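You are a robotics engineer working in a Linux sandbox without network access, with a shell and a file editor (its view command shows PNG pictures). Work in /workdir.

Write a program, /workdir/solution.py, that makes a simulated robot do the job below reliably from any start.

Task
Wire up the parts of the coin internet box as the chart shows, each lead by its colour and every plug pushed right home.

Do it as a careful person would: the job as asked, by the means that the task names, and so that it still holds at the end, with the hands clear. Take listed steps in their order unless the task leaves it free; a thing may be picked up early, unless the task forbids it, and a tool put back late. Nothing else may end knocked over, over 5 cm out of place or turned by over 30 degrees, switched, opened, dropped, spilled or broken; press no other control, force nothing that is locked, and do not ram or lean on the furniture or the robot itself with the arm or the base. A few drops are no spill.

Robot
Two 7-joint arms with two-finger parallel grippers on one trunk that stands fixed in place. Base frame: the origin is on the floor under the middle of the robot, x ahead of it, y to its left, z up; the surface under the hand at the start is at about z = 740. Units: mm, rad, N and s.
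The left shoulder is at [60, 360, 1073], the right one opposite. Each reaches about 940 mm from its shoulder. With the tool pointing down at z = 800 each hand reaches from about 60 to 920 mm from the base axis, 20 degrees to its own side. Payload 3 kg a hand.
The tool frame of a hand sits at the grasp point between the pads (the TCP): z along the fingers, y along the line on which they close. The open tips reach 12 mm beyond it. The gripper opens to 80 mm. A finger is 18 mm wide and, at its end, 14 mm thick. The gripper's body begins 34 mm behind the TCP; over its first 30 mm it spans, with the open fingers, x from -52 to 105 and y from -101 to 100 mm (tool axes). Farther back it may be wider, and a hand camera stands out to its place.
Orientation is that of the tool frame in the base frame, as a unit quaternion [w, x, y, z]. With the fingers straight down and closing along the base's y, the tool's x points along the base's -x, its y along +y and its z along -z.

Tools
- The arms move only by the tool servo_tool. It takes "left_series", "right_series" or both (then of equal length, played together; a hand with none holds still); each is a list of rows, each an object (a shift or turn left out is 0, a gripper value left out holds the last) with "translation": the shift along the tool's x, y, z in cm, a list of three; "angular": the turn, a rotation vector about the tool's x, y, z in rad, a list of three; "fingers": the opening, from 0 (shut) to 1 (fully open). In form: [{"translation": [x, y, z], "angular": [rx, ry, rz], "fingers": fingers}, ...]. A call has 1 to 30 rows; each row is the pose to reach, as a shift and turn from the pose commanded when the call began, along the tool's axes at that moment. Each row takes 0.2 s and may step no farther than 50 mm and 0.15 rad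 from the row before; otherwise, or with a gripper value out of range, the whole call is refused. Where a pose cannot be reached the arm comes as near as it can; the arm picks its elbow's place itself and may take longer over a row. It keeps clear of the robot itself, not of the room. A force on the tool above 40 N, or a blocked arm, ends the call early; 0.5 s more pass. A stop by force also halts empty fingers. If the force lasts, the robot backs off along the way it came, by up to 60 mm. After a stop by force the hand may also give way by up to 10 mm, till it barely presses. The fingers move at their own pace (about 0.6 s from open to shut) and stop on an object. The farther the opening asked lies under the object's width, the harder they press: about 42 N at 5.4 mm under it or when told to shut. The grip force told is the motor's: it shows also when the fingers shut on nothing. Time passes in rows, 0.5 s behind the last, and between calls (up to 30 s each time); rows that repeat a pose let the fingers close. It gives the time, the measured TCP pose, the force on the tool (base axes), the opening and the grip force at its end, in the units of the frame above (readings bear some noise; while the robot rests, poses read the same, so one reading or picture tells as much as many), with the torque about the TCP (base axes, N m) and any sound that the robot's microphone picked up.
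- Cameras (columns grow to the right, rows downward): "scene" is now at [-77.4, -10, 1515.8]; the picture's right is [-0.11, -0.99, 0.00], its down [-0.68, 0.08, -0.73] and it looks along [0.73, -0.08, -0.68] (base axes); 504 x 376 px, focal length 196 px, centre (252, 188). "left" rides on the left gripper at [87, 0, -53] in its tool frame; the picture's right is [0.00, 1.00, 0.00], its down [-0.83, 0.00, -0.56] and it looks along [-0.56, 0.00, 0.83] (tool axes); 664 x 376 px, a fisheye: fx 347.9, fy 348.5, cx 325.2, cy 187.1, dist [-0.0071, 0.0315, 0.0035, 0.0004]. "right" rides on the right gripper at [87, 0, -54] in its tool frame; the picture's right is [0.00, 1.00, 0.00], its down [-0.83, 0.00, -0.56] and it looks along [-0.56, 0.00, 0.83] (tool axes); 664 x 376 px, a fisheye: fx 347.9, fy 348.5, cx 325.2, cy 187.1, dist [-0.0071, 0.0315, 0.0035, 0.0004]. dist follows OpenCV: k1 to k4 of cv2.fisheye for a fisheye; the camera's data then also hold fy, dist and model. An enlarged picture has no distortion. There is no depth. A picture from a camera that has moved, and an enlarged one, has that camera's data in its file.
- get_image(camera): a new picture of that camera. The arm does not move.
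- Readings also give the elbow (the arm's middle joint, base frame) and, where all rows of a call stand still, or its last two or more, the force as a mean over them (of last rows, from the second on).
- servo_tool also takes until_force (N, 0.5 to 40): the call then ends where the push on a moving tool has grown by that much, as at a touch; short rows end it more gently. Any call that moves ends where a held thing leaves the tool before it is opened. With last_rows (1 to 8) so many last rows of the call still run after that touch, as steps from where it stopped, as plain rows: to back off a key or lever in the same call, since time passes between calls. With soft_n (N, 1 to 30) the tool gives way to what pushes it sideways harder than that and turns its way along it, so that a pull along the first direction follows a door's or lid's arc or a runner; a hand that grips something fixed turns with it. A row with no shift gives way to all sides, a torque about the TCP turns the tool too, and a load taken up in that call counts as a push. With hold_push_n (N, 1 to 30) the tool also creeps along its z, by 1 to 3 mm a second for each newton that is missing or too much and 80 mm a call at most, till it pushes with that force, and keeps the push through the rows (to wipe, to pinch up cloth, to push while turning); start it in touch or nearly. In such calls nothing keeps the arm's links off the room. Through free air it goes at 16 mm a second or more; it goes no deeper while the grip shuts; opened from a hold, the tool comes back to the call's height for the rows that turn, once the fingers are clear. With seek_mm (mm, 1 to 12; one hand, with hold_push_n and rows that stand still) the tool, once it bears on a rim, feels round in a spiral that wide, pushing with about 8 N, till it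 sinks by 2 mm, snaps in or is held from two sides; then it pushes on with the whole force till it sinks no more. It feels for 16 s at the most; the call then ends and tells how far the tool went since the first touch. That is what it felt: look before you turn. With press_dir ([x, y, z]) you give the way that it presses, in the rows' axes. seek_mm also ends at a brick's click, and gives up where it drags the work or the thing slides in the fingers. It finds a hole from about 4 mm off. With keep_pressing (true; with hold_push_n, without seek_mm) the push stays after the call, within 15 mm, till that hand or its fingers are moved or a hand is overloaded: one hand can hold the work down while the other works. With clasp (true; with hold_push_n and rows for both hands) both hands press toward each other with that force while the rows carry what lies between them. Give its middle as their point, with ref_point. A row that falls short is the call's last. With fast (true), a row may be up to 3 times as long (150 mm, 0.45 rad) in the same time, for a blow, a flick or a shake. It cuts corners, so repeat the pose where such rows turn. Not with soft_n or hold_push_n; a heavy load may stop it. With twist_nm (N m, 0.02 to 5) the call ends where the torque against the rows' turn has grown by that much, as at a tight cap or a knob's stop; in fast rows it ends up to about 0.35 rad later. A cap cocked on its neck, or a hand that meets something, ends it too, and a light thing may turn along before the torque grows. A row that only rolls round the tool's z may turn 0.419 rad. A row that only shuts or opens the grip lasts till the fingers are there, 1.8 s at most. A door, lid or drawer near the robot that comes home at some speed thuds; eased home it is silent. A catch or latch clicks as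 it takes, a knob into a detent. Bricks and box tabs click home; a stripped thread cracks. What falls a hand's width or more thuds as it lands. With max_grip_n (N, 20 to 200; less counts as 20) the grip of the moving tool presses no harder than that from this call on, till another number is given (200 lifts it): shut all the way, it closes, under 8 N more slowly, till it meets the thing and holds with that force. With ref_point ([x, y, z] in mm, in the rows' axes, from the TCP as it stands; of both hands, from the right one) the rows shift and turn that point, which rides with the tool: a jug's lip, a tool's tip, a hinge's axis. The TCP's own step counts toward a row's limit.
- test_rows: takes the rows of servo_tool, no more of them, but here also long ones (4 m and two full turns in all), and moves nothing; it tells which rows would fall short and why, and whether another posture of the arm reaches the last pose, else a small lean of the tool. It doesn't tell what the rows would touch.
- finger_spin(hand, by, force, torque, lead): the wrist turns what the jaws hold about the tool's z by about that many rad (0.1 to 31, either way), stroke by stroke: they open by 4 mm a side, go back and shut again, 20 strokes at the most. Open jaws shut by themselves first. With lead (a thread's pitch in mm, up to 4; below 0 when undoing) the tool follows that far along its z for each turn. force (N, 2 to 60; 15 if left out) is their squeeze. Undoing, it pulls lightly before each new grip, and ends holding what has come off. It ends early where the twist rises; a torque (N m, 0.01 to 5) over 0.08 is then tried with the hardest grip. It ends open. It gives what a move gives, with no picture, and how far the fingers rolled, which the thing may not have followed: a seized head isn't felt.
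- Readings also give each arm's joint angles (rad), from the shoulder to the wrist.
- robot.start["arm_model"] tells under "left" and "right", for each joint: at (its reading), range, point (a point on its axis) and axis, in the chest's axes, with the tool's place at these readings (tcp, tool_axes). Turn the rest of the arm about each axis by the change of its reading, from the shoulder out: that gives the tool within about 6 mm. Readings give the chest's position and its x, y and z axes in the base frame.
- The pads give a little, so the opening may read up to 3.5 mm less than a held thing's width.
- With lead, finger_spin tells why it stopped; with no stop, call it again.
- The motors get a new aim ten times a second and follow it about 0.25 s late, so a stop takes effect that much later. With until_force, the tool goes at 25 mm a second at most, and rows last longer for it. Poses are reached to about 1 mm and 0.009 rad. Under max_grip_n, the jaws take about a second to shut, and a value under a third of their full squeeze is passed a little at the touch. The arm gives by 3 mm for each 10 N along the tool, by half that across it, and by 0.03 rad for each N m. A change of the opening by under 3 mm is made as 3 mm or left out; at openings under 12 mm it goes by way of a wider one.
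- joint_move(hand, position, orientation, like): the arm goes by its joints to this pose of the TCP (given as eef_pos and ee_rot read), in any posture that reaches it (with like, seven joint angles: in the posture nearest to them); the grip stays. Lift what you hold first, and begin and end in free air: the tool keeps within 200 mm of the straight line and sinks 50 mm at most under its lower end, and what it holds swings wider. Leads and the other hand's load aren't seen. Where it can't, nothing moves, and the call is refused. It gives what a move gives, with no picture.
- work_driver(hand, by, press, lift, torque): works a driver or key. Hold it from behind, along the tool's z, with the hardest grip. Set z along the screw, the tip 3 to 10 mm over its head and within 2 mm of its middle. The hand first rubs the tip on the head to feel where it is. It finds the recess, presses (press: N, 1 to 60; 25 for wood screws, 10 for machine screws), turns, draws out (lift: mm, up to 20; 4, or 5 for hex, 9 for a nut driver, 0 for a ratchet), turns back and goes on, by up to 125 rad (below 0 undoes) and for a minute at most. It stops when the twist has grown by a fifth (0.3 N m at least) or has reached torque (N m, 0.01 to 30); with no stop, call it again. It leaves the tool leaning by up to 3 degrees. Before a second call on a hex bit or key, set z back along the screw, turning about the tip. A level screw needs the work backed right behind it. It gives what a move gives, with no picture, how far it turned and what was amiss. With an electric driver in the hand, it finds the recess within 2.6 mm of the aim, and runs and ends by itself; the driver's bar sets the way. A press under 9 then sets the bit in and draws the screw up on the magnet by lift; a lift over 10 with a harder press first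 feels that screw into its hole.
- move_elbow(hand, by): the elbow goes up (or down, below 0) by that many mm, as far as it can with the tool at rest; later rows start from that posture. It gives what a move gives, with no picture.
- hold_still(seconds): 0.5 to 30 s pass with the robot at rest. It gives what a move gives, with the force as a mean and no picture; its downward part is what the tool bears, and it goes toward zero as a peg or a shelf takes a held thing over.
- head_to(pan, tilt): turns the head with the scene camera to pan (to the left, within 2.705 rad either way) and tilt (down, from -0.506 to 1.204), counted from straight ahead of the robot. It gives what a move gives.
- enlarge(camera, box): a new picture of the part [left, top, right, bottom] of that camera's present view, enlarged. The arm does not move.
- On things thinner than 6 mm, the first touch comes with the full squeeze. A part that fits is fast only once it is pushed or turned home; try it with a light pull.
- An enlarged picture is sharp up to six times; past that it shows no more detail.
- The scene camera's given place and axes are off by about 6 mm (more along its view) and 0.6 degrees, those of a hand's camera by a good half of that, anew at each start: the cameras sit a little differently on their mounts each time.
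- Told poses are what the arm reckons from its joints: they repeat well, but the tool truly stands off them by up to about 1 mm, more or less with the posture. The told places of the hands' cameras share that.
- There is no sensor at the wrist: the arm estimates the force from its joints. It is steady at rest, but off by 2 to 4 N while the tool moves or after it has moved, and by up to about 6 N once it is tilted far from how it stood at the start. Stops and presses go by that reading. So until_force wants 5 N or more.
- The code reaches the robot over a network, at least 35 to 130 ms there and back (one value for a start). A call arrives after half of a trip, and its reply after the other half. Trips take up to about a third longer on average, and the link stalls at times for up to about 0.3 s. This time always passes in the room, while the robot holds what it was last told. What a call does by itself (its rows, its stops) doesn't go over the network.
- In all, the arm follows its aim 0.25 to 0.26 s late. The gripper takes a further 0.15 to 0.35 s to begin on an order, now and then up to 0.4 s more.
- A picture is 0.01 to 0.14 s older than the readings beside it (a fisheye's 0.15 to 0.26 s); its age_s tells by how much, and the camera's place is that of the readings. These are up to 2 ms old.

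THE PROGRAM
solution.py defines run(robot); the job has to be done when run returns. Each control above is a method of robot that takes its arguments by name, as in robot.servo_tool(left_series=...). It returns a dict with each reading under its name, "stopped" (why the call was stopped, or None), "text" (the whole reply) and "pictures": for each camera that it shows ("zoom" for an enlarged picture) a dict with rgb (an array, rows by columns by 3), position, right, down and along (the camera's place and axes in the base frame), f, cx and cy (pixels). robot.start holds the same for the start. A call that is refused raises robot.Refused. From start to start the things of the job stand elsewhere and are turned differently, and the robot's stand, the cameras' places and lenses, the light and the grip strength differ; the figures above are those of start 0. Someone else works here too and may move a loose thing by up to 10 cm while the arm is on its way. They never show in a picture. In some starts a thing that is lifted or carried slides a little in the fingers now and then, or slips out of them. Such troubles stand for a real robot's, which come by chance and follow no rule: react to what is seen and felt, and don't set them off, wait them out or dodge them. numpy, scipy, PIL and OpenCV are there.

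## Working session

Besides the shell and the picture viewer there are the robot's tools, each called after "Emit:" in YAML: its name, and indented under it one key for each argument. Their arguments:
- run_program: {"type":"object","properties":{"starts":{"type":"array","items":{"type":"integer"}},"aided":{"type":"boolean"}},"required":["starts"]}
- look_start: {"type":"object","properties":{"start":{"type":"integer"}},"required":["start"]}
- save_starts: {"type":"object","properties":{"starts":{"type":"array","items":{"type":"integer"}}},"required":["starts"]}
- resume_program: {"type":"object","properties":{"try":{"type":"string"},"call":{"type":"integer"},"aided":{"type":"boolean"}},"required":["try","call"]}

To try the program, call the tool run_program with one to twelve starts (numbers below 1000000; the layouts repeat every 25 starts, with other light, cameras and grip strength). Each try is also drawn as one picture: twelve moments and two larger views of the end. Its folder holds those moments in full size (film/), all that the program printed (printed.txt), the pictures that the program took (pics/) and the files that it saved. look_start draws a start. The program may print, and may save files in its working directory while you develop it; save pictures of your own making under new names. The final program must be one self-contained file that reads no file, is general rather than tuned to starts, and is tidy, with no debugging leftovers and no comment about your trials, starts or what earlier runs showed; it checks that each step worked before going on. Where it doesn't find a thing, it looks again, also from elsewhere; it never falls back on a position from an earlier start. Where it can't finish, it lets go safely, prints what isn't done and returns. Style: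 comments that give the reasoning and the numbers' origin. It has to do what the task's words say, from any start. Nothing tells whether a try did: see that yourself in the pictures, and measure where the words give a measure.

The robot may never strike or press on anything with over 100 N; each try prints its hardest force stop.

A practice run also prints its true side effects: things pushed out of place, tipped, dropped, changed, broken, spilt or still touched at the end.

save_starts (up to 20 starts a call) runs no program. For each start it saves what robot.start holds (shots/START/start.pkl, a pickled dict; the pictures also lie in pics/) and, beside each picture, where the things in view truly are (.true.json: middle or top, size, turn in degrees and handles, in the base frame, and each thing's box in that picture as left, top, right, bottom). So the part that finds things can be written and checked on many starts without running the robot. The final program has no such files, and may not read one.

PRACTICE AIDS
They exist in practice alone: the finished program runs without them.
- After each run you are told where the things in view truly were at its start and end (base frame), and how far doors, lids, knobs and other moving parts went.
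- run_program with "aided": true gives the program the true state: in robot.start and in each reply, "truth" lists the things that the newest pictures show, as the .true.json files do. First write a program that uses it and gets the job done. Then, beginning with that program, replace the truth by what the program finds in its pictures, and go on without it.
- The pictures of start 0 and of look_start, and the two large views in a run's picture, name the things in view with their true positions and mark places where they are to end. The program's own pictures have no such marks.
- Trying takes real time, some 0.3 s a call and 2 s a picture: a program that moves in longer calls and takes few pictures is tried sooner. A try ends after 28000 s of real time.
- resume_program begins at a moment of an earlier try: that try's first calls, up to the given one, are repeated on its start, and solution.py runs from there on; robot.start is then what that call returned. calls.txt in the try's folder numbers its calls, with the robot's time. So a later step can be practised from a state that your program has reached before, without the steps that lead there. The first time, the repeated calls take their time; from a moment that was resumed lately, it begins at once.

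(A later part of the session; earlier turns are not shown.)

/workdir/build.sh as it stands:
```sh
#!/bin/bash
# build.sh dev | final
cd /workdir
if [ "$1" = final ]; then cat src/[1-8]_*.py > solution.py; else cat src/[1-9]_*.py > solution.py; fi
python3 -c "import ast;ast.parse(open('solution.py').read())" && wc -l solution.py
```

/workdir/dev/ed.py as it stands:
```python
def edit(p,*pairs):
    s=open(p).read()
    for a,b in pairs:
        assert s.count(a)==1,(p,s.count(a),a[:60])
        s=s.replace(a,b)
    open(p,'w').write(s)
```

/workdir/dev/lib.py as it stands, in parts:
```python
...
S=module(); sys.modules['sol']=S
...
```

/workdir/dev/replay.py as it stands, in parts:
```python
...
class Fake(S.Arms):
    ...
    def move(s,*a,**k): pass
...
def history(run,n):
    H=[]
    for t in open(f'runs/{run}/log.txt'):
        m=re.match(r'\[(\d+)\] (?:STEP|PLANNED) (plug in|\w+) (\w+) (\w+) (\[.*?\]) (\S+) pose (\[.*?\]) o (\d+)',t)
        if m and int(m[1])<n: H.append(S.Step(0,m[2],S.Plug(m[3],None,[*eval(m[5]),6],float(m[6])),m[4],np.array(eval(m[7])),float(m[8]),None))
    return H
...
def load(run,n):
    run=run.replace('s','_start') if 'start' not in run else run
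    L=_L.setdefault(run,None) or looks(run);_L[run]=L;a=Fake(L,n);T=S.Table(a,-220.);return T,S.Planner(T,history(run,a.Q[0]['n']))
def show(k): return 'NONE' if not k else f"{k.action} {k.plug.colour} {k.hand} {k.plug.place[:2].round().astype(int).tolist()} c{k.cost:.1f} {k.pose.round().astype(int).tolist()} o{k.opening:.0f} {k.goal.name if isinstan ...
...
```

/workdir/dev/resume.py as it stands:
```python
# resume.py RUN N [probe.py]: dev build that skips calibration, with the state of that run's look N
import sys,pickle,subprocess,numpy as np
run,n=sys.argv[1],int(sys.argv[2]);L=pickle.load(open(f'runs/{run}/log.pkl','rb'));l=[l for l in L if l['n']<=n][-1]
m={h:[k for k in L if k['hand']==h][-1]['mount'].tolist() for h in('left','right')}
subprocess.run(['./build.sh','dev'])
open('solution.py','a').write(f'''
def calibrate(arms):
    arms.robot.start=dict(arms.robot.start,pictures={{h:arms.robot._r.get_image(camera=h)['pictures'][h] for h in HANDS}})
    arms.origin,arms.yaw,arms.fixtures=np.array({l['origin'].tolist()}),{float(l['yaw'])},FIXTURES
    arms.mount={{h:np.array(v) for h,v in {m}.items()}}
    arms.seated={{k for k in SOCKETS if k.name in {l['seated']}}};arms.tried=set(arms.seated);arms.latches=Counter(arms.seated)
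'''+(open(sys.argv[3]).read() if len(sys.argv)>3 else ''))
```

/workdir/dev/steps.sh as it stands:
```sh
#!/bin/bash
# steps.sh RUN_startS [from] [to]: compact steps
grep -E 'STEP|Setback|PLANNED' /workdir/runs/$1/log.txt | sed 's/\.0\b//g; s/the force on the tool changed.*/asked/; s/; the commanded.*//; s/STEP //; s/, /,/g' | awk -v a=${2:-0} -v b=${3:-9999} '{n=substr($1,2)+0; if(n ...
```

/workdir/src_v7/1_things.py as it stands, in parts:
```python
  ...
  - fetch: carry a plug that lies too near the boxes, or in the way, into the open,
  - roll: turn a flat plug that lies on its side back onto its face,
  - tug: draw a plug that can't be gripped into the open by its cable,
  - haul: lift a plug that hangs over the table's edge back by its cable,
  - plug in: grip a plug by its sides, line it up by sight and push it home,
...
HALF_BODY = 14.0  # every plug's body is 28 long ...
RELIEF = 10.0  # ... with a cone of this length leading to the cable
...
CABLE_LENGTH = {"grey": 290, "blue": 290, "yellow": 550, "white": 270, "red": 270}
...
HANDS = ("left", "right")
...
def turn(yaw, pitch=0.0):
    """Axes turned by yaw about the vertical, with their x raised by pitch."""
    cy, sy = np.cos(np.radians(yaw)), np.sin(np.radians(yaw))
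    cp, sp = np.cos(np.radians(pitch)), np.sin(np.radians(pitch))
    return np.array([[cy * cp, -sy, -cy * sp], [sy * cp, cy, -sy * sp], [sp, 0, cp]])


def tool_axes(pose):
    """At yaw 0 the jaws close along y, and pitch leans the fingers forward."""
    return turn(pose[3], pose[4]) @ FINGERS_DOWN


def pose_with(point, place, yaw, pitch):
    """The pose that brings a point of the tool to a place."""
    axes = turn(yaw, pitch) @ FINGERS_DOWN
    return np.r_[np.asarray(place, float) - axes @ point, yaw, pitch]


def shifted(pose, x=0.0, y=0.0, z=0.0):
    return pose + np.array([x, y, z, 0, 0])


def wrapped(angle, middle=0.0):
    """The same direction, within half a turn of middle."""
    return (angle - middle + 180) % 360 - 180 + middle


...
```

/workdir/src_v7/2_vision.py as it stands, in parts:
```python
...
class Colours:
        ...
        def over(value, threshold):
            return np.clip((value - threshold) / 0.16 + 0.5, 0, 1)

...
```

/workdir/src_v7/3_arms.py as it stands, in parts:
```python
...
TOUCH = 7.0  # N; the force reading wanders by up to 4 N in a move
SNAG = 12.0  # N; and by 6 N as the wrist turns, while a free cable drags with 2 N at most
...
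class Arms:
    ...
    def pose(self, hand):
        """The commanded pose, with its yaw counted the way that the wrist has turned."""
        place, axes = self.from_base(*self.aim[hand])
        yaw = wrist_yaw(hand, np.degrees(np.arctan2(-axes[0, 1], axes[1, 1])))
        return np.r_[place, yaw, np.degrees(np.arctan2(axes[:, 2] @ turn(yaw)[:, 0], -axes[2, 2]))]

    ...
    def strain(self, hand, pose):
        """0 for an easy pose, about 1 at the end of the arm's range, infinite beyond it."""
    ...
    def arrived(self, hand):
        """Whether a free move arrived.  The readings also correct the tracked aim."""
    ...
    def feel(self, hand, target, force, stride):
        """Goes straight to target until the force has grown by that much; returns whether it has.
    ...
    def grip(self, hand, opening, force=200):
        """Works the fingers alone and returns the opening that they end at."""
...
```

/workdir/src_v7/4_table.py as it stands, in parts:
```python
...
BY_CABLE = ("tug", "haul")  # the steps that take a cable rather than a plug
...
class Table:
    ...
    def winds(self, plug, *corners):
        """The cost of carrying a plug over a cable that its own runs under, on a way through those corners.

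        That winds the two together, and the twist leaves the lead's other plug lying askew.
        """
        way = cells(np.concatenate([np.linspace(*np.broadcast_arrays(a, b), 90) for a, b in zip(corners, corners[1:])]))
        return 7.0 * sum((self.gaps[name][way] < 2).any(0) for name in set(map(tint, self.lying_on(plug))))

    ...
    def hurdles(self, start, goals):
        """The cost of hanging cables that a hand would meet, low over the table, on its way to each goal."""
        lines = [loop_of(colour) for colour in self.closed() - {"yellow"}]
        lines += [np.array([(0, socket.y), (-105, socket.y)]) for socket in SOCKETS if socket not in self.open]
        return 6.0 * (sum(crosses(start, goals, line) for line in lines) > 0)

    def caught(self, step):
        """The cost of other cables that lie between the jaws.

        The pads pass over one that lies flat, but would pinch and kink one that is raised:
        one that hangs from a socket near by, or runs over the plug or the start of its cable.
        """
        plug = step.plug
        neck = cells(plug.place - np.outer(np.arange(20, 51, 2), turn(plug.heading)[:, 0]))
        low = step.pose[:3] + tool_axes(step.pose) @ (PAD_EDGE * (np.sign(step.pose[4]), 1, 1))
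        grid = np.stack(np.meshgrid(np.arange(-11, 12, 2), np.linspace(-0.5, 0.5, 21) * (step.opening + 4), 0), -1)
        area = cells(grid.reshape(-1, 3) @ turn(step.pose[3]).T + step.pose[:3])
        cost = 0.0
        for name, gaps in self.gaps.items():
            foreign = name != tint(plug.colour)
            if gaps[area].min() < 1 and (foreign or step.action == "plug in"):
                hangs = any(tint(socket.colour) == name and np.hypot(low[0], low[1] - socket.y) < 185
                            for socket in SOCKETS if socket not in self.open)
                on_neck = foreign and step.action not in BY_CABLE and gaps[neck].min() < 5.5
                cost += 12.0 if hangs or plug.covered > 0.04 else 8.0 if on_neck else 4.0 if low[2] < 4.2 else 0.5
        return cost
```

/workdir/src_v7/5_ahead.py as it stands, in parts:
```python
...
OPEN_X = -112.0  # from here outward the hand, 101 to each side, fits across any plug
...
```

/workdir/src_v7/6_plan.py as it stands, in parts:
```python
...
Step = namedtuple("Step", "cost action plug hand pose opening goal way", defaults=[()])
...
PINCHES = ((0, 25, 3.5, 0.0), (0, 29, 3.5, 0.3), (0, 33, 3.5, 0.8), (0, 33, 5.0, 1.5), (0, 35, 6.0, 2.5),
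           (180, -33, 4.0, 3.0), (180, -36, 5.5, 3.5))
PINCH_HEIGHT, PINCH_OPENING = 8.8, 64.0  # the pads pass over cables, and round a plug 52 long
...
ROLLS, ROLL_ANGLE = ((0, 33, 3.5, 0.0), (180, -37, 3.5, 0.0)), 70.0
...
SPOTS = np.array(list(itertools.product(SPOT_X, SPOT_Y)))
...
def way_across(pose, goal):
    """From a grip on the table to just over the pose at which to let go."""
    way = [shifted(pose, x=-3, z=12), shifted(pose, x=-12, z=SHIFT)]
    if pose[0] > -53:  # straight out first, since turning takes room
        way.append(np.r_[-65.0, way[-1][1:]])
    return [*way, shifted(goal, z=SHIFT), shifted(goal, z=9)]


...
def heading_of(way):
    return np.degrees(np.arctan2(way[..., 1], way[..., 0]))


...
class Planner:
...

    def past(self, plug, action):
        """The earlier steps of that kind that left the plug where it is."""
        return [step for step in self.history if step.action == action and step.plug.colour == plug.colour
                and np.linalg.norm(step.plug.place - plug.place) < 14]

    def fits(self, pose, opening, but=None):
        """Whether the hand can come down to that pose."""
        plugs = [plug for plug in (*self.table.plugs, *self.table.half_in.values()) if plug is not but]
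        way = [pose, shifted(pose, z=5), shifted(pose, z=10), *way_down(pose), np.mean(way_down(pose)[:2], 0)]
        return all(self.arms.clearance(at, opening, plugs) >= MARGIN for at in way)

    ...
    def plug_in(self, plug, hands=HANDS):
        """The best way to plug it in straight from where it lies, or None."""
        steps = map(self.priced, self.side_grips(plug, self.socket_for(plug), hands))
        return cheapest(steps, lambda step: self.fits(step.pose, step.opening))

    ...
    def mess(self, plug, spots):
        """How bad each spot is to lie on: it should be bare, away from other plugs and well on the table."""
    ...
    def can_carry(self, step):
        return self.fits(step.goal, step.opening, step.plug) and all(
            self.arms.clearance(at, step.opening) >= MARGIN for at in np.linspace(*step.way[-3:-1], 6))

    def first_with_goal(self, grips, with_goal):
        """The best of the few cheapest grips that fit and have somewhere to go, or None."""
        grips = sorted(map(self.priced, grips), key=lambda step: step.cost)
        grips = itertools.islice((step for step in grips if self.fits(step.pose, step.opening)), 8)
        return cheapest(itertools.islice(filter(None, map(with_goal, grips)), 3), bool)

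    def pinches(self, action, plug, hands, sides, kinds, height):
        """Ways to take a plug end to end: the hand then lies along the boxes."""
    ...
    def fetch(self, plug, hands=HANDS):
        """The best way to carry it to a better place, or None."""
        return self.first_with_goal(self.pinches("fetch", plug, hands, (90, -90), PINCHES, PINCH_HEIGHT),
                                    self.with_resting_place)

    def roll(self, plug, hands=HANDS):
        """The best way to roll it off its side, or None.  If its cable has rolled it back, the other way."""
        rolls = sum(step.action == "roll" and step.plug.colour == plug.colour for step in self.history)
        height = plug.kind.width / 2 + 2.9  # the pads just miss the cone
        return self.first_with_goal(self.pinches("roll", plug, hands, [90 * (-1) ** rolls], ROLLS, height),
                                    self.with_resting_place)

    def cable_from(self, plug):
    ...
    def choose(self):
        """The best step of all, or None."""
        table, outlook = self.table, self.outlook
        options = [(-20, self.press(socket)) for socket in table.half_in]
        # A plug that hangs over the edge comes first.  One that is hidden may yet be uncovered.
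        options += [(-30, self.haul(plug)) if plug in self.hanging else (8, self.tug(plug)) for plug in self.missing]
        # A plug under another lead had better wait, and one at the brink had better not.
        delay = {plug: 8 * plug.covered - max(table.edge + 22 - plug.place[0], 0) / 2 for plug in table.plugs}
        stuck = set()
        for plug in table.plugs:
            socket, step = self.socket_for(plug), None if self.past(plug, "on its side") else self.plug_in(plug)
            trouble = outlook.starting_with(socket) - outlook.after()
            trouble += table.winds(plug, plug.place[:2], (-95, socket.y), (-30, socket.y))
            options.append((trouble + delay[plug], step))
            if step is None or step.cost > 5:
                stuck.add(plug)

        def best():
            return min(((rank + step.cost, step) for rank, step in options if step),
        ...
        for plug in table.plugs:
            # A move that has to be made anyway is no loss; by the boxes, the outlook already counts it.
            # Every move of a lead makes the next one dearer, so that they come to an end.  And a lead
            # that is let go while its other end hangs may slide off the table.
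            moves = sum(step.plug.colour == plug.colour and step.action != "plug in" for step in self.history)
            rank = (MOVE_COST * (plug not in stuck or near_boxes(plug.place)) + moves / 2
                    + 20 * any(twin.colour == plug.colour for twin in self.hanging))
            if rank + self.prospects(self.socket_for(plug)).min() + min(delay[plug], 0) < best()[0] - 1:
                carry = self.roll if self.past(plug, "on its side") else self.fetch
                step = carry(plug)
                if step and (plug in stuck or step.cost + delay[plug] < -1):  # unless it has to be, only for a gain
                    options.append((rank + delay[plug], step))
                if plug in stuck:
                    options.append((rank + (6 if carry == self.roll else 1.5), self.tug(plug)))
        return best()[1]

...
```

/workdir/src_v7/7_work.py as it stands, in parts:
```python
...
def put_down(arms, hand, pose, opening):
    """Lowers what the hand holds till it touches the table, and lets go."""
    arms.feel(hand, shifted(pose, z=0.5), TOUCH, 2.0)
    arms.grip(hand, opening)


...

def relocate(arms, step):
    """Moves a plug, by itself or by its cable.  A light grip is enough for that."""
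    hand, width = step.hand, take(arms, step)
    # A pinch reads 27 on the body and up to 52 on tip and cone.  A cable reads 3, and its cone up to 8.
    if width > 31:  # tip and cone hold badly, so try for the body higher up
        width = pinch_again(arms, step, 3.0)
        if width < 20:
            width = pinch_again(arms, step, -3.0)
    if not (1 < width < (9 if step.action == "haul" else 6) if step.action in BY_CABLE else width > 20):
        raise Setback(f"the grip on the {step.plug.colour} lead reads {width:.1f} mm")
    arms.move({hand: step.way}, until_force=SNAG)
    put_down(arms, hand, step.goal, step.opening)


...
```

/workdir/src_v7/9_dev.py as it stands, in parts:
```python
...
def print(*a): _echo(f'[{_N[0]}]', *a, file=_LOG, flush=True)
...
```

View /workdir/dev/t.png

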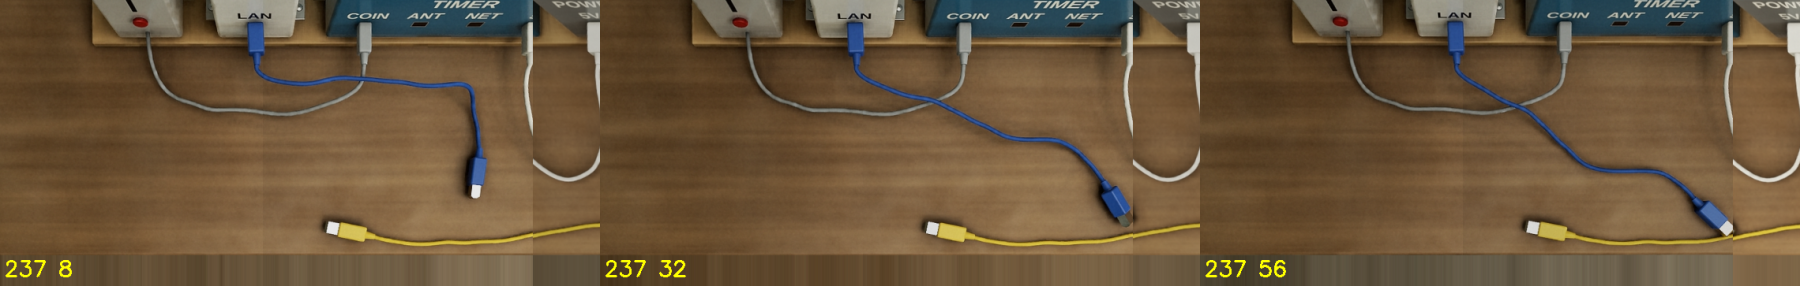

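```bash
cd /workdir; cat > dev/x.py <<'E'
from ed import edit
edit('src/1_things.py',
('''  - roll: turn a flat plug that lies on its side back onto its face,
''','''  - roll: turn a flat plug that lies on its side back onto its face,
  - straighten: pull the kinks out of a cable that keeps its plug on its side,
'''))
edit('src/4_table.py',
('''        cost = 0.0
        for name, gaps in self.gaps.items():
''','''        # The maps leave out what lies on a plug.  A cable across it covers 0.14, and the fringe of one beside it 0.05.
        cost = 12.0 * (plug.covered > 0.1 and step.action not in BY_CABLE)
        for name, gaps in self.gaps.items():
'''))
edit('src/6_plan.py',
('''    def fits(self, pose, opening, but=None):
''','''    def on_its_side(self, plug):
        """Whether a grip has shown it to lie so, and nothing was done about that since."""
        cures = [number for number, step in enumerate(self.history)
                 if step.action in ("roll", "straighten") and step.plug.colour == plug.colour]
        return bool(self.past(plug, "on its side", since=max(cures, default=0)))

    def count(self, plug, action):
        """How often that was done to its lead."""
        return sum(step.action == action and step.plug.colour == plug.colour for step in self.history)

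    def fits(self, pose, opening, but=None):
'''),
('''    def past(self, plug, action):
''','''    def past(self, plug, action, since=0):
'''),
('''[step for step in self.history if step.action == action and step.plug.colour == plug.colour
''','''[step for step in self.history[since:] if step.action == action and step.plug.colour == plug.colour
'''),
('''        rolls = sum(step.action == "roll" and step.plug.colour == plug.colour for step in self.history)
        height = plug.kind.width / 2 + 2.9  # the pads just miss the cone
        return self.first_with_goal(self.pinches("roll", plug, hands, [90 * (-1) ** rolls], ROLLS, height),
                                    self.with_resting_place)
''','''        side, height = 90 * (-1) ** self.count(plug, "roll"), plug.kind.width / 2 + 2.9  # the pads just miss the cone
        return self.first_with_goal(self.pinches("roll", plug, hands, [side], ROLLS, height), self.with_resting_place)

    def with_taut_goal(self, step):
        """A pinch with the best pose at which its cable lies straight, with 30 to spare, or None.

        The table is so narrow that this runs well across the socket's axis, where a pull leaves the latch alone.
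        """
        table, plug = self.table, step.plug
        anchor, place = table.anchor(plug.colour)[:2], plug.place[:2]
        spare = CABLE_LENGTH[plug.colour] + HALF_BODY + RELIEF - np.linalg.norm(SPOTS - anchor, axis=1)
        spots = SPOTS[(np.abs(spare - 30) < 6) & (SPOTS[:, 0] < OPEN_X - 20) & (SPOTS[:, 0] > table.edge + 40)]
        turns = wrapped(heading_of(spots - anchor) - plug.heading)
        costs = (self.mess(plug, spots) + (turns / 90) ** 2
                 + table.hurdles(place, spots) + table.winds(plug, place, spots))
        hold = (plug.place - step.pose[:3]) @ tool_axes(step.pose)
        for best in np.argsort(costs):
            goal = pose_with(hold, (*spots[best], plug.place[2]), step.pose[3] + turns[best], step.pose[4])
            whole = step._replace(cost=step.cost + costs[best] + self.arms.strain(step.hand, goal),
                                  goal=goal, way=way_across(step.pose, goal))
            if np.isfinite(whole.cost) and self.can_carry(whole):
                return whole
        return None

    def straighten(self, plug, hands=HANDS):
        """The best way to pull its cable taut against the lead's fixed end, or None."""
        return self.first_with_goal(self.pinches("straighten", plug, hands, (90, -90), PINCHES, PINCH_HEIGHT),
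                                    self.with_taut_goal)

    def lay_flat(self, plug):
        """The next cure for a plug on its side, or None.

        A loose lead simply rolls over.  With its other end in, a kink in the cable
        would roll the plug back, so straightening and rolling take turns.
        """
        kinked = self.table.anchor(plug.colour) is not None and self.count(plug, "straighten") <= self.count(plug, "roll")
        return (kinked and self.straighten(plug)) or self.roll(plug)
'''),
('''None if self.past(plug, "on its side") else self.plug_in(plug)''','''None if self.on_its_side(plug) else self.plug_in(plug)'''),
('''                carry = self.roll if self.past(plug, "on its side") else self.fetch
                step = carry(plug)
''','''                step = self.lay_flat(plug) if self.on_its_side(plug) else self.fetch(plug)
'''),
('''(6 if carry == self.roll else 1.5)''','''(6 if self.on_its_side(plug) else 1.5)'''),
('''        kinked = self.table.anchor(plug.colour) is not None and self.count(plug, "straighten") <= self.count(plug, "roll")
        return (kinked and self.straighten(plug)) or self.roll(plug)
''','''        fixed, due = self.table.anchor(plug.colour) is not None, self.count(plug, "straighten") <= self.count(plug, "roll")
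        return (fixed and due and self.straighten(plug)) or self.roll(plug)
'''),
('''        fixed, due = self.table.anchor(plug.colour) is not None, self.count(plug, "straighten") <= self.count(plug, "roll")
        return (fixed and due and self.straighten(plug)) or self.roll(plug)
''','''        if self.table.anchor(plug.colour) is None or self.count(plug, "straighten") > self.count(plug, "roll"):
            return self.roll(plug)
        return self.straighten(plug) or self.roll(plug)
'''))
edit('src/7_work.py',
('''def relocate(arms, step):
''','''def pull_taut(arms, step):
    """Carries a pinched plug to its goal and on along its cable, till that pulls.  6 N take out a sharp kink."""
    hand, (*way, over, low) = step.hand, step.way
    along = turn(step.plug.heading + step.goal[3] - step.pose[3])[:, 0]
    arms.grip(hand, 0)
    arms.move({hand: [*way, over]}, until_force=SNAG)
    arms.feel(hand, shifted(over, *(50 * along)), TOUCH, 2.0)
    arms.arrived(hand)
    arms.move({hand: [over, low]})


def relocate(arms, step):
'''),
('''    if width > 31:  # tip and cone hold badly, so try for the body higher up
''','''    # Tip and cone hold badly, so try for the body higher up, unless it lies on its side, with the tip as high.
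    if width > 31 and step.action == "fetch":
'''),
('''    arms.move({hand: step.way}, until_force=SNAG)
    put_down(''','''    if step.action == "straighten":
        pull_taut(arms, step)
    else:
        arms.move({hand: step.way}, until_force=SNAG)
    put_down('''))
E
python3 dev/x.py; awk 'length>120' src/[1-7]*.py; cat > dev/x.py <<'E'
from replay import *
for r,n in (('023s237',369),('023s237',480),('018s146',446),('017s122',400)):
    T,P=load(r,n);p=[p for p in T.plugs if p.colour=='blue'][0];P.history[:]=[S.Step(0,'on its side',p,'left',np.zeros(5),0,None)];print(show(P.choose()),'|',show(P.straighten(p)))
E
python3 dev/x.py; python3 dev/replay.py 023s237:231
```

```text
straighten blue right [-134, -42] c1.4 [-134, -42, 23, 82, 25] o64 [-152, -84, 23, 157, 25] | straighten blue right [-134, -42] c1.4 [-134, -42, 23, 82, 25] o64 [-152, -84, 23, 157, 25]
straighten blue left [-151, -6] c1.0 [-151, -6, 23, -33, 25] o64 [-160, 432, 23, 26, 25] | straighten blue left [-151, -6] c1.0 [-151, -6, 23, -33, 25] o64 [-160, 432, 23, 26, 25]
straighten blue left [-166, 42] c1.0 [-166, 43, 23, -28, 25] o64 [-160, -72, 23, -26, 25] | straighten blue left [-166, 42] c1.0 [-166, 43, 23, -28, 25] o64 [-160, -72, 23, -26, 25]
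straighten blue left [-123, 148] c1.0 [-123, 148, 23, -11, 25] o64 [-160, -72, 23, -26, 25] | straighten blue left [-123, 148] c1.0 [-123, 148, 23, -11, 25] o64 [-160, -72, 23, -26, 25]
023s237:231 fetch blue right [-133, -39] c4.9 [-130, -38, 24, 21, -33] o64 [-125, -11, 24, 22, -33] 2s out 0.0
```

```bash
cd /workdir; echo 'MOST_STEPS = 9' > dev/p_few.py; python3 dev/resume.py 023_start237 460 dev/p_few.py; grep -n '^\[46[0-9]\] TABLE' runs/023_start237/log.txt | cut -c1-60
```

```text
2057 solution.py
370:[460] TABLE b(-152,-10|64|0.9)  | b180:1.0 g78:-1.0 y-26
```

Emit:
resume_program:
  try: "023_start237"
  call: 460

```text
start 237: the program ran to its end; ended at 1352 s after 163 calls; force stops 0; side effects: none; picture: runs/028_start237/film.png
truly, at the start (base frame, mm): blue lead middle [663.0, 41.0, 743.0]; blue plug middle [660.0, 208.0, 746.0], turned 1.0 degrees; blue plug middle [666.0, -126.0, 746.0], turned -179.0 degrees; yellow lead middle [605.0, -188.0, 742.0]; yellow plug middle [595.0, 109.0, 746.0], turned 2.0 degrees; yellow plug middle [615.0, -485.0, 746.0], turned -178.0 degrees; white lead middle [700.0, -263.0, 743.0]; white plug middle [699.0, -107.0, 746.0], turned 0.0 degrees; white plug middle [702.0, -418.0, 746.0], turned -180.0 degrees; red lead middle [677.0, -386.0, 743.0]; red plug middle [688.0, -231.0, 746.0], turned -5.0 degrees; red plug middle [666.0, -541.0, 746.0], turned 175.0 degrees; grey lead middle [740.0, 120.0, 746.0]; grey plug middle [739.0, -41.0, 746.0], turned -176.0 degrees
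truly, at the end (base frame, mm): blue lead middle [698.0, 226.0, 758.0]; blue plug middle [777.0, 116.0, 783.0], turned -92.0 degrees; blue plug middle [635.0, 359.0, 747.0], turned 11.0 degrees; yellow lead middle [657.0, -290.0, 756.0]; yellow plug middle [777.0, -91.0, 783.0], turned -90.0 degrees; yellow plug middle [777.0, -480.0, 783.0], turned -91.0 degrees; white lead middle [693.0, -198.0, 769.0]; white plug middle [776.0, -143.0, 783.0], turned -90.0 degrees; white plug middle [775.0, -247.0, 783.0], turned -90.0 degrees; red lead middle [694.0, -368.0, 771.0]; red plug middle [776.0, -303.0, 783.0], turned -90.0 degrees; red plug middle [776.0, -420.0, 783.0], turned -90.0 degrees; grey lead middle [732.0, 125.0, 757.0]; grey plug middle [778.0, 13.0, 783.0], turned -90.0 degrees
```

```bash
cd /workdir; bash dev/steps.sh 028_start237 | cut -c1-220 | tail -40
```

```text
[8] plug in blue right [-152,-10] 62 pose [-154,-13,19,62,25] o 31 c 2 TIMER ANT
[14] Setback: the grip on the blue plug reads 12.1 mm
[25] straighten blue left [-150,-7] 54 pose [-150,-7,23,-36,25] o 64 c 1.1 [-160,432,23,26,25]
[32] Setback: stopped in row 16 (left hand): the held thing left the tool
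[42] plug in blue left [-170,330] 37 pose [-173,327,17,37,25] o 31 c 0 TIMER ANT
[48] Setback: the grip on the blue plug reads 12.1 mm
[59] roll blue left [-174,330] 43 pose [-171,328,25,-47,-37] o 64 c 0.3 [-155,347,20,-47,33]
[77] plug in blue left [-153,334] 37 pose [-156,332,17,37,25] o 31 c 0 TIMER ANT
[83] Setback: the grip on the blue plug reads 12.1 mm
[94] straighten blue left [-158,336] 39 pose [-158,337,23,-51,25] o 64 c 1.5 [-160,432,23,26,25]
[116] plug in blue left [-154,430] 87 pose [-154,426,17,87,25] o 31 c 0.2 TIMER ANT
[122] Setback: the grip on the blue plug reads 12.4 mm
[133] roll blue left [-153,430] 86 pose [-156,430,25,-4,33] o 64 c 0.1 [-113,426,19,-22,-37]
[151] plug in blue left [-155,423] 91 pose [-155,419,17,91,25] o 31 c 0.4 TIMER ANT
[157] Setback: the grip on the blue plug reads 12.1 mm
```

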